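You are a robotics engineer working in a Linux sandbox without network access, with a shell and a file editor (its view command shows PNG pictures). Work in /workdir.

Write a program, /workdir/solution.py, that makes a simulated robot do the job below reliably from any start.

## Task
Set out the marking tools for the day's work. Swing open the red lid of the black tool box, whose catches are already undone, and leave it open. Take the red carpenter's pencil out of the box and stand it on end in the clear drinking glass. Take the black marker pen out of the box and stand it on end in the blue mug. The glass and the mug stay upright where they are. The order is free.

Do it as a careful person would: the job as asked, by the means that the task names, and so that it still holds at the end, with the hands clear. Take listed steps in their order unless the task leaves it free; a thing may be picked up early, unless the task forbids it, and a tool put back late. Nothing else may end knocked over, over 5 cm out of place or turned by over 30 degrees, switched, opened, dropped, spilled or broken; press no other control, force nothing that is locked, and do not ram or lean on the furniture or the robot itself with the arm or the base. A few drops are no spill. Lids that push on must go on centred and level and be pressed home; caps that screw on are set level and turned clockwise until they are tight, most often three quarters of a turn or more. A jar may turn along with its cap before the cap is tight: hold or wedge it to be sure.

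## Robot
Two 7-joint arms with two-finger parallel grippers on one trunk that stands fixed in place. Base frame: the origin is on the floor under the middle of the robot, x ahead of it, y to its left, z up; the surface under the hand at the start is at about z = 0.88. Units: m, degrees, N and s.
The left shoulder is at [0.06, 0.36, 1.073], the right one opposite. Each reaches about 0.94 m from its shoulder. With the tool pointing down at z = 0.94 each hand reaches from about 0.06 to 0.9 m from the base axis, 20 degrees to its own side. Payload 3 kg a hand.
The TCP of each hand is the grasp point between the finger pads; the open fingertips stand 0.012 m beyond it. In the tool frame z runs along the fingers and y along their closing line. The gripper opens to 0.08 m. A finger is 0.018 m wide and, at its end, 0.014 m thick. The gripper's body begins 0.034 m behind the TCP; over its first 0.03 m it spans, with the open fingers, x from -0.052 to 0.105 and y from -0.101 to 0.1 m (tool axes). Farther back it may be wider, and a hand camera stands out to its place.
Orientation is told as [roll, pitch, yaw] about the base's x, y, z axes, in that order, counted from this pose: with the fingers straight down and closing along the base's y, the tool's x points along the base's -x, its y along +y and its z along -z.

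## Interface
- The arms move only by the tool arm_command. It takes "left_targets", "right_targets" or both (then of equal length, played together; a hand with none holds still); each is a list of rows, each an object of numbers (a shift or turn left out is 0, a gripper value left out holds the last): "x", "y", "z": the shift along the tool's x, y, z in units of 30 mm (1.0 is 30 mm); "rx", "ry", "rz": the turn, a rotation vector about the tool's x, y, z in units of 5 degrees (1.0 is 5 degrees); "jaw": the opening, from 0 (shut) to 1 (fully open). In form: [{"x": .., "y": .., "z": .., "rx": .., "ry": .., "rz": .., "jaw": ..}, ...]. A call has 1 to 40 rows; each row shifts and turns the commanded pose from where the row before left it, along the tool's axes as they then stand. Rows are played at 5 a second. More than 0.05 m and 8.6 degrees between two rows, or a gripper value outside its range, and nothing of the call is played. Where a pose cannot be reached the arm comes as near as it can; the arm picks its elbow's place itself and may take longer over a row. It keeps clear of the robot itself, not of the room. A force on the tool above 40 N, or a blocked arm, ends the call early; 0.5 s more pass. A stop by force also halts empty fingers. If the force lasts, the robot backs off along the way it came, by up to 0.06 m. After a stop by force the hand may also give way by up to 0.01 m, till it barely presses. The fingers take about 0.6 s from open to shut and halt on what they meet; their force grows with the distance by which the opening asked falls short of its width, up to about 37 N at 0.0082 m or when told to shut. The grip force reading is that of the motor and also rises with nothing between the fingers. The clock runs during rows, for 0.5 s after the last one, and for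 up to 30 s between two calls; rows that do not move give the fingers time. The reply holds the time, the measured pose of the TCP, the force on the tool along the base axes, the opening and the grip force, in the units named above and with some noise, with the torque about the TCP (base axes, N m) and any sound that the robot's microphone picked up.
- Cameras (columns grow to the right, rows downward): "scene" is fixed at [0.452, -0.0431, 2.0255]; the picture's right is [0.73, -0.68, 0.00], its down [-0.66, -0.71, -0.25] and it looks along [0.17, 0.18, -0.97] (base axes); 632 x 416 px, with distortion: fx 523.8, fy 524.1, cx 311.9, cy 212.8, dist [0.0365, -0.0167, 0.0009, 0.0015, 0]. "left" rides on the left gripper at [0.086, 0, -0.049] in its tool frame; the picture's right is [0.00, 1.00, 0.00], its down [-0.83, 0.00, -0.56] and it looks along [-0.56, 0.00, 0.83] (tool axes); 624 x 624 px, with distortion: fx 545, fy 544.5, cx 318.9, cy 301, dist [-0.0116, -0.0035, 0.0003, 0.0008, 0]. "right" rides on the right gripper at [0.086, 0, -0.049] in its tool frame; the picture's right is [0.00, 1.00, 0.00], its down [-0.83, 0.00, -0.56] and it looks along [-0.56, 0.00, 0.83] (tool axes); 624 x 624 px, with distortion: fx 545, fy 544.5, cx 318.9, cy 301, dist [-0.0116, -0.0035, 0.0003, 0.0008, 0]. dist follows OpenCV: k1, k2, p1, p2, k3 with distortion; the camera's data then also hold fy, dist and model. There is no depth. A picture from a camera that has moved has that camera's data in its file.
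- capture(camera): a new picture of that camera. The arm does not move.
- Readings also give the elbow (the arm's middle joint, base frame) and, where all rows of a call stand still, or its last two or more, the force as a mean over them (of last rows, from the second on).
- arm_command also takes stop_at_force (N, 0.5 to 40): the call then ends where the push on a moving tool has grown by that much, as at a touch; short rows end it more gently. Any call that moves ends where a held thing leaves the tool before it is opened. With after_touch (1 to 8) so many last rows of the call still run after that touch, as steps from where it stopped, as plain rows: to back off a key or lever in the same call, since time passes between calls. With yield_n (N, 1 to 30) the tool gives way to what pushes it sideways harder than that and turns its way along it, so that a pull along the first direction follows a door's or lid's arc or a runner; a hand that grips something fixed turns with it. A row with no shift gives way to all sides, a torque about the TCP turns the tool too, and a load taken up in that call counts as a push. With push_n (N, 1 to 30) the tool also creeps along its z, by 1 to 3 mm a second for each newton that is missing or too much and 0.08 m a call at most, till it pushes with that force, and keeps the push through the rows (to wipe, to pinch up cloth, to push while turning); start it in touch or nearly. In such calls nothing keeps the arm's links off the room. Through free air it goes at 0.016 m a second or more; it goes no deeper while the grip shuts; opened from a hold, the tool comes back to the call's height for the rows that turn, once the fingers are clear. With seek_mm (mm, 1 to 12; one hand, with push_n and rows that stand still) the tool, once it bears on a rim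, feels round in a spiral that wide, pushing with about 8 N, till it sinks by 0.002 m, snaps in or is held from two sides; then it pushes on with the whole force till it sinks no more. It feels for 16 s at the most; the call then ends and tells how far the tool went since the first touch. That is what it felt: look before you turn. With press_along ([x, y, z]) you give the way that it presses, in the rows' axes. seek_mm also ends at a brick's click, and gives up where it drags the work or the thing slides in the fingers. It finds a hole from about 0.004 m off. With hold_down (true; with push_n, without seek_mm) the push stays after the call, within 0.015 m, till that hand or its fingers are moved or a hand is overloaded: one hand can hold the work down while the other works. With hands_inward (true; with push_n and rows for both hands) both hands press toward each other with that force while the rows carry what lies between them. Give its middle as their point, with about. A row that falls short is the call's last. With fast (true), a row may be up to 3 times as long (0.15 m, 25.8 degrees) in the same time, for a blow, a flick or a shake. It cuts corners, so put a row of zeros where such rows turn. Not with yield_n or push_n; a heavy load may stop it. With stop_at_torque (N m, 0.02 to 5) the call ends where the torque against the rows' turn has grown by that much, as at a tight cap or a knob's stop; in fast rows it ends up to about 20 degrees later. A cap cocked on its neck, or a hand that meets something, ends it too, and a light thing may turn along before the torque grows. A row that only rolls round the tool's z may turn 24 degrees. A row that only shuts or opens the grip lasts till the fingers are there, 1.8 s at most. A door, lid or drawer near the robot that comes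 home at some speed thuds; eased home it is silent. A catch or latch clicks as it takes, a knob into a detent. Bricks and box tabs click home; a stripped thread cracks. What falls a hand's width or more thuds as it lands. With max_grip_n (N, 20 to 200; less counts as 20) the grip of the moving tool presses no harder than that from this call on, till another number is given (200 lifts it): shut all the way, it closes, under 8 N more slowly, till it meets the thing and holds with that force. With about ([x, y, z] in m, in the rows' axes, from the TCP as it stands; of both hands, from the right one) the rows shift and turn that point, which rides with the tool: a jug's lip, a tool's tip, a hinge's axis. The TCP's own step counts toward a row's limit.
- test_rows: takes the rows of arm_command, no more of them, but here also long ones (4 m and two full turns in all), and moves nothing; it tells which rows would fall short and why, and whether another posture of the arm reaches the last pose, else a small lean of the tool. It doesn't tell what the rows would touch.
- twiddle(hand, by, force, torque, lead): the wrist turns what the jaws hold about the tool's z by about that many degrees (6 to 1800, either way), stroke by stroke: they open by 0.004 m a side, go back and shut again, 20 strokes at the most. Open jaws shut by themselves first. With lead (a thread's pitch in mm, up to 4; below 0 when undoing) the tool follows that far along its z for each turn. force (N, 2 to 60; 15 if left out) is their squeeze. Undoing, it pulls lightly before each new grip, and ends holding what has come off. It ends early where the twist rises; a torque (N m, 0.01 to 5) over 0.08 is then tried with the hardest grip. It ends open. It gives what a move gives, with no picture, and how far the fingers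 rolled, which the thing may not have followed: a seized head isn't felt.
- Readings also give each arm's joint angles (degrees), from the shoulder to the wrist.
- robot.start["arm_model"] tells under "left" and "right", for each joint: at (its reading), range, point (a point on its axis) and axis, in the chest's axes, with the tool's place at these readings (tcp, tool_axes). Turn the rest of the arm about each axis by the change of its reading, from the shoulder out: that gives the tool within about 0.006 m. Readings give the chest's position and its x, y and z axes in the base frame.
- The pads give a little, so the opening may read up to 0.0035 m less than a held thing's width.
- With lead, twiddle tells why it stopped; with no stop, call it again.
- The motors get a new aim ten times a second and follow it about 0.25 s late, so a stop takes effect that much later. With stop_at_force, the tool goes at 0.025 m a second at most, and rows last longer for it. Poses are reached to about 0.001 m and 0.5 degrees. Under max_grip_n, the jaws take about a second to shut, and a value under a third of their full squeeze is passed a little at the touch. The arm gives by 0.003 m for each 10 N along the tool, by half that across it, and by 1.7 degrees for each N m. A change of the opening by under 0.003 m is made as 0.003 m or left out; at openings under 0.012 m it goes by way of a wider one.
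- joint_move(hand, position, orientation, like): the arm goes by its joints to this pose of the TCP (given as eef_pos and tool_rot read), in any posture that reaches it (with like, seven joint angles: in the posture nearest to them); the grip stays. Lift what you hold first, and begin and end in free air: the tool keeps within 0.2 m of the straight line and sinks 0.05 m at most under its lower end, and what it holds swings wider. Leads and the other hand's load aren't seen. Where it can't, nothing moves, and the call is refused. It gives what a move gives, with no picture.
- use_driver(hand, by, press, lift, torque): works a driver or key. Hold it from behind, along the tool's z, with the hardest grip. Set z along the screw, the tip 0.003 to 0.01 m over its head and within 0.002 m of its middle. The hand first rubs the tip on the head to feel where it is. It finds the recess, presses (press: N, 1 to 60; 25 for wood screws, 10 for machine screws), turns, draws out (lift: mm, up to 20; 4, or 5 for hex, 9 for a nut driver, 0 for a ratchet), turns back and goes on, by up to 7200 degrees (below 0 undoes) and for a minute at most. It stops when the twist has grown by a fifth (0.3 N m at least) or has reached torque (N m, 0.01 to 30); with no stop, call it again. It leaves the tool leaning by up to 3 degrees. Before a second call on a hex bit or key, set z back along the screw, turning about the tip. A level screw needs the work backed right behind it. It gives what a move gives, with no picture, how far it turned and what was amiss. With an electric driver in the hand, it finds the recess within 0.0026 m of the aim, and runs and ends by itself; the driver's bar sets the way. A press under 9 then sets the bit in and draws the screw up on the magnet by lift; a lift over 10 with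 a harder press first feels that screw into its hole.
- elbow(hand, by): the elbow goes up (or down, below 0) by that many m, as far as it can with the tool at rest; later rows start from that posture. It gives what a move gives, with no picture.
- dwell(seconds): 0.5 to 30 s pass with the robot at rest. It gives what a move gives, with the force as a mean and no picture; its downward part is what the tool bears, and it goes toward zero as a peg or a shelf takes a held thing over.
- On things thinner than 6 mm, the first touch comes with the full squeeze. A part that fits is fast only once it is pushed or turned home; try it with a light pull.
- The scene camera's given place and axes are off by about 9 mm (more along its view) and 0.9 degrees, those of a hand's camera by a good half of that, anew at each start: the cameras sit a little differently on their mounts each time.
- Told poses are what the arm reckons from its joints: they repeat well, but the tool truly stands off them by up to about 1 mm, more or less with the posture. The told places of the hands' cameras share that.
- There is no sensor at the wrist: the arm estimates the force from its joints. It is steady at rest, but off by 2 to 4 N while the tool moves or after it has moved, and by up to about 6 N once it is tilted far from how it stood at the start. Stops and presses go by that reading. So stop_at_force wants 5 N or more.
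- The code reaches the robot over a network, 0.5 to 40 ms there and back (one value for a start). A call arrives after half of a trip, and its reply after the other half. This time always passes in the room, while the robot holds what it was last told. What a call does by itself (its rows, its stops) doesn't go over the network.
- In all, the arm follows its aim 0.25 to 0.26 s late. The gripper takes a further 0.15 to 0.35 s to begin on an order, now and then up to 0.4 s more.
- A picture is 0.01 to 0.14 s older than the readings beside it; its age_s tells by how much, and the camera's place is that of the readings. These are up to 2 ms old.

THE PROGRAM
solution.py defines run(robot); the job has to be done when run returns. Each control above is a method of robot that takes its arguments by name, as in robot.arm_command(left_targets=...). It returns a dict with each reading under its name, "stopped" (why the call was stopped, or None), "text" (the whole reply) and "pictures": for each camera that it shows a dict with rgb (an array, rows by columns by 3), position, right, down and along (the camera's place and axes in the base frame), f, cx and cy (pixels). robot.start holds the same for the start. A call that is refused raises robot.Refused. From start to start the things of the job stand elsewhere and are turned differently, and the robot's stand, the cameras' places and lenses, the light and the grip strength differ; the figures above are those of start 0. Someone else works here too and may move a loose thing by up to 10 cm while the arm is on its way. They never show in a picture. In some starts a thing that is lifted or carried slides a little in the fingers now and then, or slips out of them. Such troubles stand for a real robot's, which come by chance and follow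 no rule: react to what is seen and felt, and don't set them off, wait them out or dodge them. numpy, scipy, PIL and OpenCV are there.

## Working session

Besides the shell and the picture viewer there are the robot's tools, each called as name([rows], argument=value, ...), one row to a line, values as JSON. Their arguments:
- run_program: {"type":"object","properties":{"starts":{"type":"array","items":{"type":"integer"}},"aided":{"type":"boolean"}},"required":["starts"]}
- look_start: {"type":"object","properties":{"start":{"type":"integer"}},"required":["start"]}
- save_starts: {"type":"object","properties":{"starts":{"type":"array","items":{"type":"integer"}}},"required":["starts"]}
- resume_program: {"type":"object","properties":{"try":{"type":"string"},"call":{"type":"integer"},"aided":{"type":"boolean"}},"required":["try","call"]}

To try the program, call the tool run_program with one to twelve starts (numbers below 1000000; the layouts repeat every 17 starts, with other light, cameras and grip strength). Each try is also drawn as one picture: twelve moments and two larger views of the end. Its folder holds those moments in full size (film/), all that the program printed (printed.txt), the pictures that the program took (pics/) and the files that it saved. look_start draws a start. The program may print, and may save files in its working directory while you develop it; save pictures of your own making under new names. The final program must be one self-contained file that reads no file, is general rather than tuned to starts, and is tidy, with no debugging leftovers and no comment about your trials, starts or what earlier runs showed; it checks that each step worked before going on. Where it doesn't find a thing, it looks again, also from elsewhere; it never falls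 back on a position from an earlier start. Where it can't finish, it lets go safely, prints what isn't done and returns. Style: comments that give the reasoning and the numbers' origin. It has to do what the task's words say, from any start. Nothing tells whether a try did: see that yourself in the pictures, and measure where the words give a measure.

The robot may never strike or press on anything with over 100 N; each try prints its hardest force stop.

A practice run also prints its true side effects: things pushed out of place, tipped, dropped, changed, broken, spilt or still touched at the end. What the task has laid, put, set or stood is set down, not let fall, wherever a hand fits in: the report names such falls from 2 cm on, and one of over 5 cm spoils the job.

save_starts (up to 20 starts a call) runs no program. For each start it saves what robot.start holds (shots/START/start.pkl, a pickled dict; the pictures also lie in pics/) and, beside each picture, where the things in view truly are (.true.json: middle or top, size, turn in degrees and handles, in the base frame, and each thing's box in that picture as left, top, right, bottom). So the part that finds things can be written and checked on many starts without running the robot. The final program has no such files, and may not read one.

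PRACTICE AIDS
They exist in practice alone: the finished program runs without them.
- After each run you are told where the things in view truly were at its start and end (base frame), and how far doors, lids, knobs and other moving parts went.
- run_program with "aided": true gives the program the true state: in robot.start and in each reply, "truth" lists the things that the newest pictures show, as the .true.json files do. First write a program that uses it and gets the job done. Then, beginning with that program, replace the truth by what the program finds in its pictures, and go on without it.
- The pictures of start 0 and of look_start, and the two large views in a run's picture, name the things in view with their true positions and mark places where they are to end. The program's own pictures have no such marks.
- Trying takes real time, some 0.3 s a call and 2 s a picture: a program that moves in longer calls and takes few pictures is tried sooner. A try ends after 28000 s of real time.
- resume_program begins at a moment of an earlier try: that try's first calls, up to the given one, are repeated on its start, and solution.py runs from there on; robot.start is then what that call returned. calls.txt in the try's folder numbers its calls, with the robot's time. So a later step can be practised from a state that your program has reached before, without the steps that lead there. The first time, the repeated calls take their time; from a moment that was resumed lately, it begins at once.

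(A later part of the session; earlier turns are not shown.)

View /workdir/runs/025_start105/film.png

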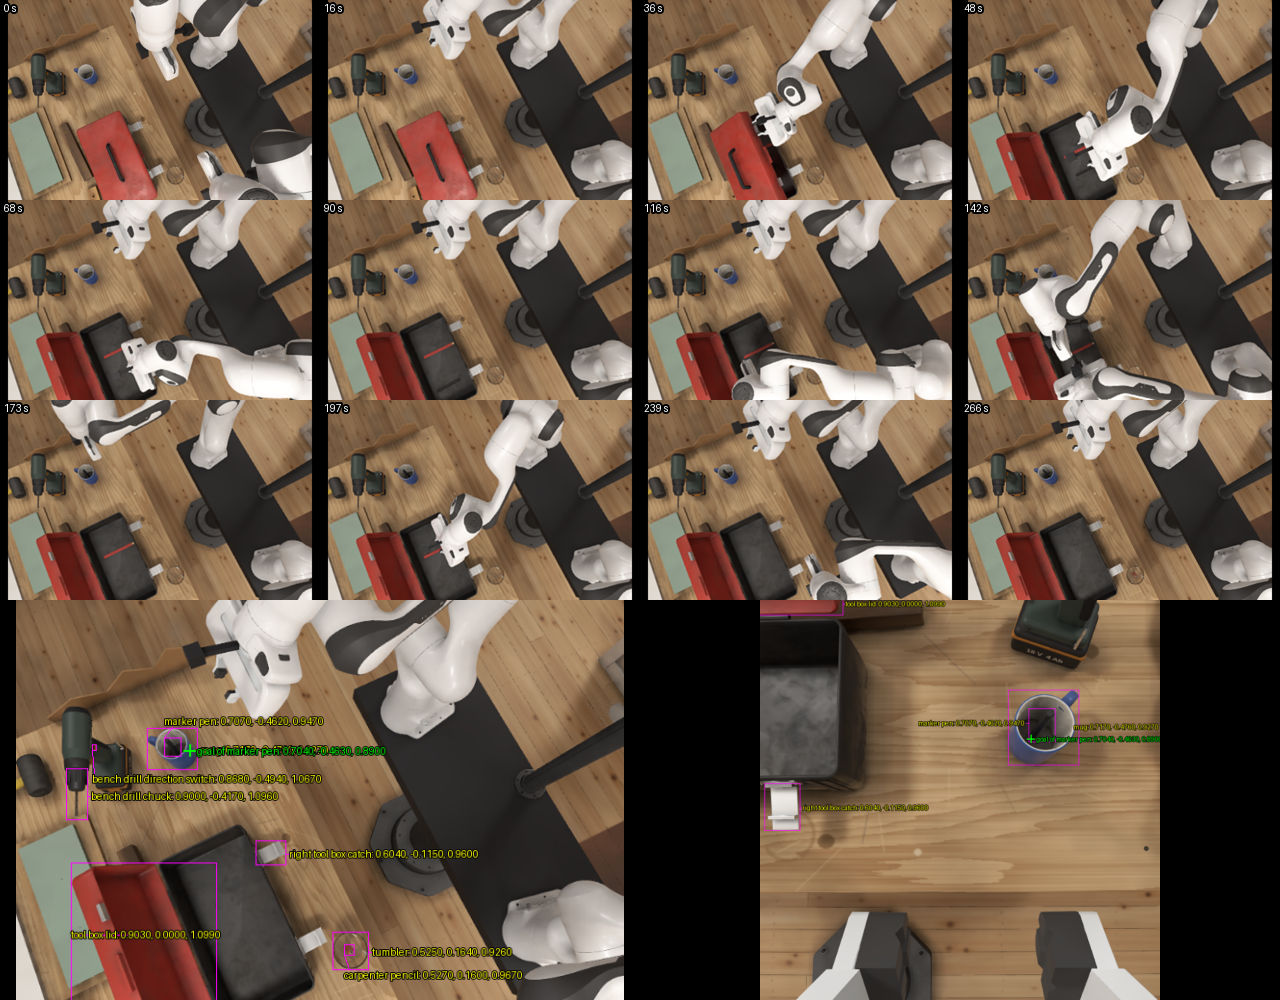

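run_program(starts=[112,113,114,115,116])

```text
start 112: the program ran to its end; ended at 224 s after 117 calls; force stops 0; side effects: none; picture: runs/026_start112/film.png
truly, at the start (base frame, m): tool box lid middle [0.727, -0.05, 1.044], turned to -0.0 degrees (shut 0.0, open 105.0); tumbler middle [0.619, 0.373, 0.926], turned 71.0 degrees; mug middle [0.673, -0.333, 0.927], turned 101.0 degrees; right tool box catch middle [0.602, -0.162, 0.96], turned to 100.0 degrees (shut 0.0, open 100.0)
truly, at the end (base frame, m): tool box lid middle [0.902, -0.051, 1.099], turned to 105.0 degrees (shut 0.0, open 105.0); carpenter pencil middle [0.62, 0.374, 0.967], turned -90.0 degrees; tumbler middle [0.619, 0.373, 0.926], turned 71.0 degrees; marker pen middle [0.67, -0.348, 0.947], turned -118.0 degrees; mug middle [0.673, -0.333, 0.927], turned 101.0 degrees; right tool box catch middle [0.602, -0.165, 0.96], turned to 100.0 degrees (shut 0.0, open 100.0)
truly, parts that move: tool box lid turns from 0 (shut) to 105 (open) degrees: -0 at the start, -0 to 105 on the way, 105 at the end; right tool box catch turns from 0 (shut) to 100 (open) degrees: 100 at the start, 100 to 100 on the way, 100 at the end; left tool box catch turns from 0 (shut) to 100 (open) degrees: 100 at the start, 100 to 100 on the way, 100 at the end; bench drill chuck turns from 0 (shut) to 360 (open) degrees: -0 at the start, -0 to -0 on the way, -0 at the end; first old screw head turns from 0 (shut) to 360 (open) degrees: 0 at the start, 0 to 0 on the way, 0 at the end; bench drill trigger slides from 0 (shut) to 7 (open) mm: -0 at the start, -0 to -0 on the way, -0 at the end; dowel slides from 0 (shut) to 14 (open) mm: 0 at the start, 0 to 0 on the way, 0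 at the end; bench impact driver chuck turns from 0 (shut) to 360 (open) degrees: -0 at the start, -0 to -0 on the way, -0 at the end
The lid is open and both pens stand in their cups.

start 113: the program ran to its end; ended at 220 s after 117 calls; force stops 0; side effects: none; picture: runs/026_start113/film.png
truly, at the start (base frame, m): tool box lid middle [0.727, 0.1, 1.044], turned to -0.0 degrees (shut 0.0, open 105.0); tumbler middle [0.707, 0.379, 0.926], turned -160.0 degrees; mug middle [0.54, -0.186, 0.927], turned 20.0 degrees; left tool box catch middle [0.602, 0.212, 0.96], turned to 100.0 degrees (shut 0.0, open 100.0)
truly, at the end (base frame, m): tool box lid middle [0.902, 0.098, 1.099], turned to 105.0 degrees (shut 0.0, open 105.0); carpenter pencil middle [0.706, 0.378, 0.967], turned 0.0 degrees; tumbler middle [0.707, 0.379, 0.926], turned -160.0 degrees; marker pen middle [0.524, -0.193, 0.947], turned 0.0 degrees; mug middle [0.54, -0.186, 0.927], turned 20.0 degrees; left tool box catch middle [0.603, 0.211, 0.96], turned to 100.0 degrees (shut 0.0, open 100.0); bench drill direction switch middle [0.868, -0.394, 1.067], slid to 0.004 (shut -0.004, open 0.004); bench drill chuck middle [0.9, -0.317, 1.096], turned to -0.0 degrees (shut 0.0, open 360.0); bench drill trigger middle [0.879, -0.375, 1.05], slid to -0.0 (shut 0.0, open 0.007); bench drill middle [0.869, -0.401, 1.032], turned 70.0 degrees
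truly, parts that move: tool box lid turns from 0 (shut) to 105 (open) degrees: -0 at the start, -0 to 105 on the way, 105 at the end; left tool box catch turns from 0 (shut) to 100 (open) degrees: 100 at the start, 100 to 100 on the way, 100 at the end; bench drill direction switch slides from -4 (shut) to 4 (open) mm: 4 at the start, 4 to 4 on the way, 4 at the end; bench drill chuck turns from 0 (shut) to 360 (open) degrees: -0 at the start, -0 to -0 on the way, -0 at the end; bench drill trigger slides from 0 (shut) to 7 (open) mm: -0 at the start, -0 to -0 on the way, -0 at the end; right tool box catch turns from 0 (shut) to 100 (open) degrees: 100 at the start, 100 to 100 on the way, 100 at the end; dowel slides from 0 (shut) to 14 (open) mm: 0 at the start, 0 to 0 on the way, 0 at the end; first old screw head turns from 0 (shut) to 360 (open) degrees: 0 at the start, 0 to 0 on the way, 0 at the end
The lid is open and both pens stand in their cups.

start 114: the program ran to its end; ended at 224 s after 118 calls; force stops 0; side effects: none; picture: runs/026_start114/film.png
truly, at the start (base frame, m): tool box lid middle [0.777, 0.1, 1.044], turned to -0.0 degrees (shut 0.0, open 105.0); tumbler middle [0.698, 0.493, 0.926], turned 114.0 degrees; mug middle [0.681, -0.292, 0.927], turned -91.0 degrees
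truly, at the end (base frame, m): tool box lid middle [0.952, 0.102, 1.099], turned to 105.0 degrees (shut 0.0, open 105.0); carpenter pencil middle [0.692, 0.496, 0.967], turned 90.0 degrees; tumbler middle [0.698, 0.493, 0.926], turned 114.0 degrees; marker pen middle [0.681, -0.275, 0.947], turned -31.0 degrees; mug middle [0.681, -0.292, 0.927], turned -91.0 degrees; left tool box catch middle [0.653, 0.214, 0.96], turned to 100.0 degrees (shut 0.0, open 100.0)
truly, parts that move: tool box lid turns from 0 (shut) to 105 (open) degrees: -0 at the start, -0 to 105 on the way, 105 at the end; left tool box catch turns from 0 (shut) to 100 (open) degrees: 100 at the start, 100 to 100 on the way, 100 at the end; right tool box catch turns from 0 (shut) to 100 (open) degrees: 100 at the start, 100 to 100 on the way, 100 at the end; dowel slides from 0 (shut) to 14 (open) mm: 0 at the start, 0 to 0 on the way, 0 at the end; bench drill chuck turns from 0 (shut) to 360 (open) degrees: -0 at the start, -0 to -0 on the way, -0 at the end; first old screw head turns from 0 (shut) to 360 (open) degrees: 0 at the start, 0 to 0 on the way, 0 at the end; bench impact driver chuck turns from 0 (shut) to 360 (open) degrees: -0 at the start, -0 to -0 on the way, -0 at the end; bench impact driver trigger slides from 0 (shut) to 7 (open) mm: -0 at the start, -0 to -0 on the way, -0 at the end
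The lid is open and both pens stand in their cups.

start 115: the program ran to its end; ended at 334 s after 165 calls; force stops 0; side effects: none; picture: runs/026_start115/film.png
truly, at the start (base frame, m): tool box lid middle [0.777, 0.0, 1.044], turned to -0.0 degrees (shut 0.0, open 105.0); tumbler middle [0.655, 0.514, 0.926], turned 161.0 degrees; mug middle [0.708, -0.277, 0.927], turned -158.0 degrees
truly, at the end (base frame, m): tool box lid middle [0.951, 0.005, 1.099], turned to 105.0 degrees (shut 0.0, open 105.0); carpenter pencil middle [0.656, 0.513, 0.967], turned 14.0 degrees; tumbler middle [0.655, 0.514, 0.926], turned 161.0 degrees; marker pen middle [0.726, -0.269, 0.947], turned -90.0 degrees; mug middle [0.708, -0.277, 0.927], turned -158.0 degrees
truly, parts that move: tool box lid turns from 0 (shut) to 105 (open) degrees: -0 at the start, -0 to 105 on the way, 105 at the end; left tool box catch turns from 0 (shut) to 100 (open) degrees: 100 at the start, 100 to 100 on the way, 100 at the end; right tool box catch turns from 0 (shut) to 100 (open) degrees: 100 at the start, 100 to 100 on the way, 100 at the end; bench drill chuck turns from 0 (shut) to 360 (open) degrees: -0 at the start, -0 to -0 on the way, -0 at the end; first old screw head turns from 0 (shut) to 360 (open) degrees: 0 at the start, 0 to 0 on the way, 0 at the end; bench impact driver chuck turns from 0 (shut) to 360 (open) degrees: -0 at the start, -0 to -0 on the way, -0 at the end; dowel slides from 0 (shut) to 14 (open) mm: 0 at the start, 0 to 0 on the way, 0 at the end; bench impact driver trigger slides from 0 (shut) to 7 (open) mm: -0 at the start, -0 to -0 on the way, -0 at the end
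the left arm was stopped in row 21 (left hand): the held thing left the tool; the commanded pose is now the measured one
The lid is open and both pens stand in their cups.

start 116: the program ran to its end; ended at 225 s after 117 calls; force stops 0; side effects: none; picture: runs/026_start116/film.png
truly, at the start (base frame, m): tool box lid middle [0.727, 0.05, 1.044], turned to -0.0 degrees (shut 0.0, open 105.0); tumbler middle [0.543, 0.276, 0.926], turned -101.0 degrees; mug middle [0.532, -0.345, 0.927], turned -99.0 degrees; left tool box catch middle [0.602, 0.162, 0.96], turned to 100.0 degrees (shut 0.0, open 100.0)
truly, at the end (base frame, m): tool box lid middle [0.902, 0.046, 1.099], turned to 105.0 degrees (shut 0.0, open 105.0); carpenter pencil middle [0.542, 0.276, 0.967], turned -155.0 degrees; tumbler middle [0.543, 0.276, 0.926], turned -100.0 degrees; marker pen middle [0.535, -0.326, 0.947], turned -134.0 degrees; mug middle [0.532, -0.345, 0.927], turned -99.0 degrees; left tool box catch middle [0.602, 0.157, 0.96], turned to 100.0 degrees (shut 0.0, open 100.0); bench drill chuck middle [0.9, -0.367, 1.096], turned to -0.0 degrees (shut 0.0, open 360.0)
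truly, parts that move: tool box lid turns from 0 (shut) to 105 (open) degrees: -0 at the start, -0 to 105 on the way, 105 at the end; left tool box catch turns from 0 (shut) to 100 (open) degrees: 100 at the start, 100 to 100 on the way, 100 at the end; bench drill direction switch slides from -4 (shut) to 4 (open) mm: 4 at the start, 4 to 4 on the way, 4 at the end; bench drill chuck turns from 0 (shut) to 360 (open) degrees: -0 at the start, -0 to -0 on the way, -0 at the end; right tool box catch turns from 0 (shut) to 100 (open) degrees: 100 at the start, 100 to 100 on the way, 100 at the end; first old screw head turns from 0 (shut) to 360 (open) degrees: 0 at the start, 0 to 0 on the way, 0 at the end; dowel slides from 0 (shut) to 14 (open) mm: 0 at the start, 0 to 0 on the way, 0 at the end
The lid is open and both pens stand in their cups.
```

View /workdir/runs/026_start115/film.png

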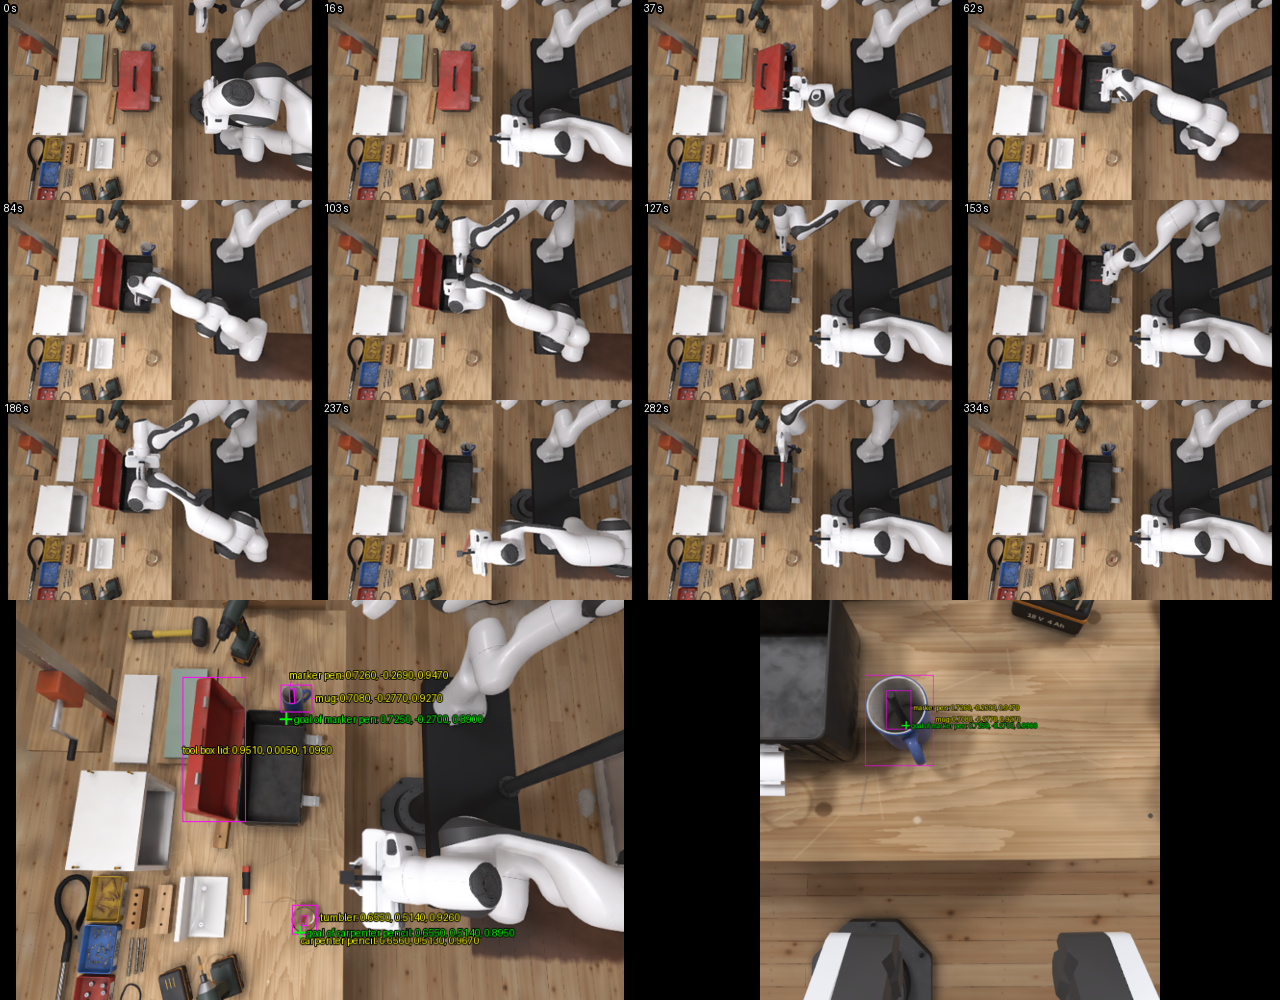

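```bash
cd /workdir; cut -c1-110 runs/026_start115/calls.txt | sed -n '40,50p;84,100p'; cmp solution.py runs/026_start115/solution.py && cmp solution.py runs/025_start100/solution.py && echo same; grep -c "development wrapper" solution.py
```

```text
40 81.8 s arm_command
41 82.5 s arm_command
42 83.8 s arm_command
43 86.4 s arm_command
44 91.5 s arm_command
45 92.8 s arm_command
46 97.8 s joint_move
47 99.7 s arm_command
48 102.1 s arm_command
49 103.4 s arm_command
50 104.5 s arm_command
84 166.3 s arm_command
85 167.7 s arm_command
86 170.2 s arm_command
87 175.1 s arm_command
88 176.3 s arm_command
89 181.2 s joint_move
90 183.2 s arm_command
91 185.5 s arm_command
92 186.7 s arm_command
93 187.8 s arm_command
94 188.9 s arm_command
95 189.9 s arm_command
96 192.7 s joint_move
97 192.8 s test_rows
98 197.3 s arm_command
99 197.3 s test_rows
100 199.1 s arm_command
same
0
```

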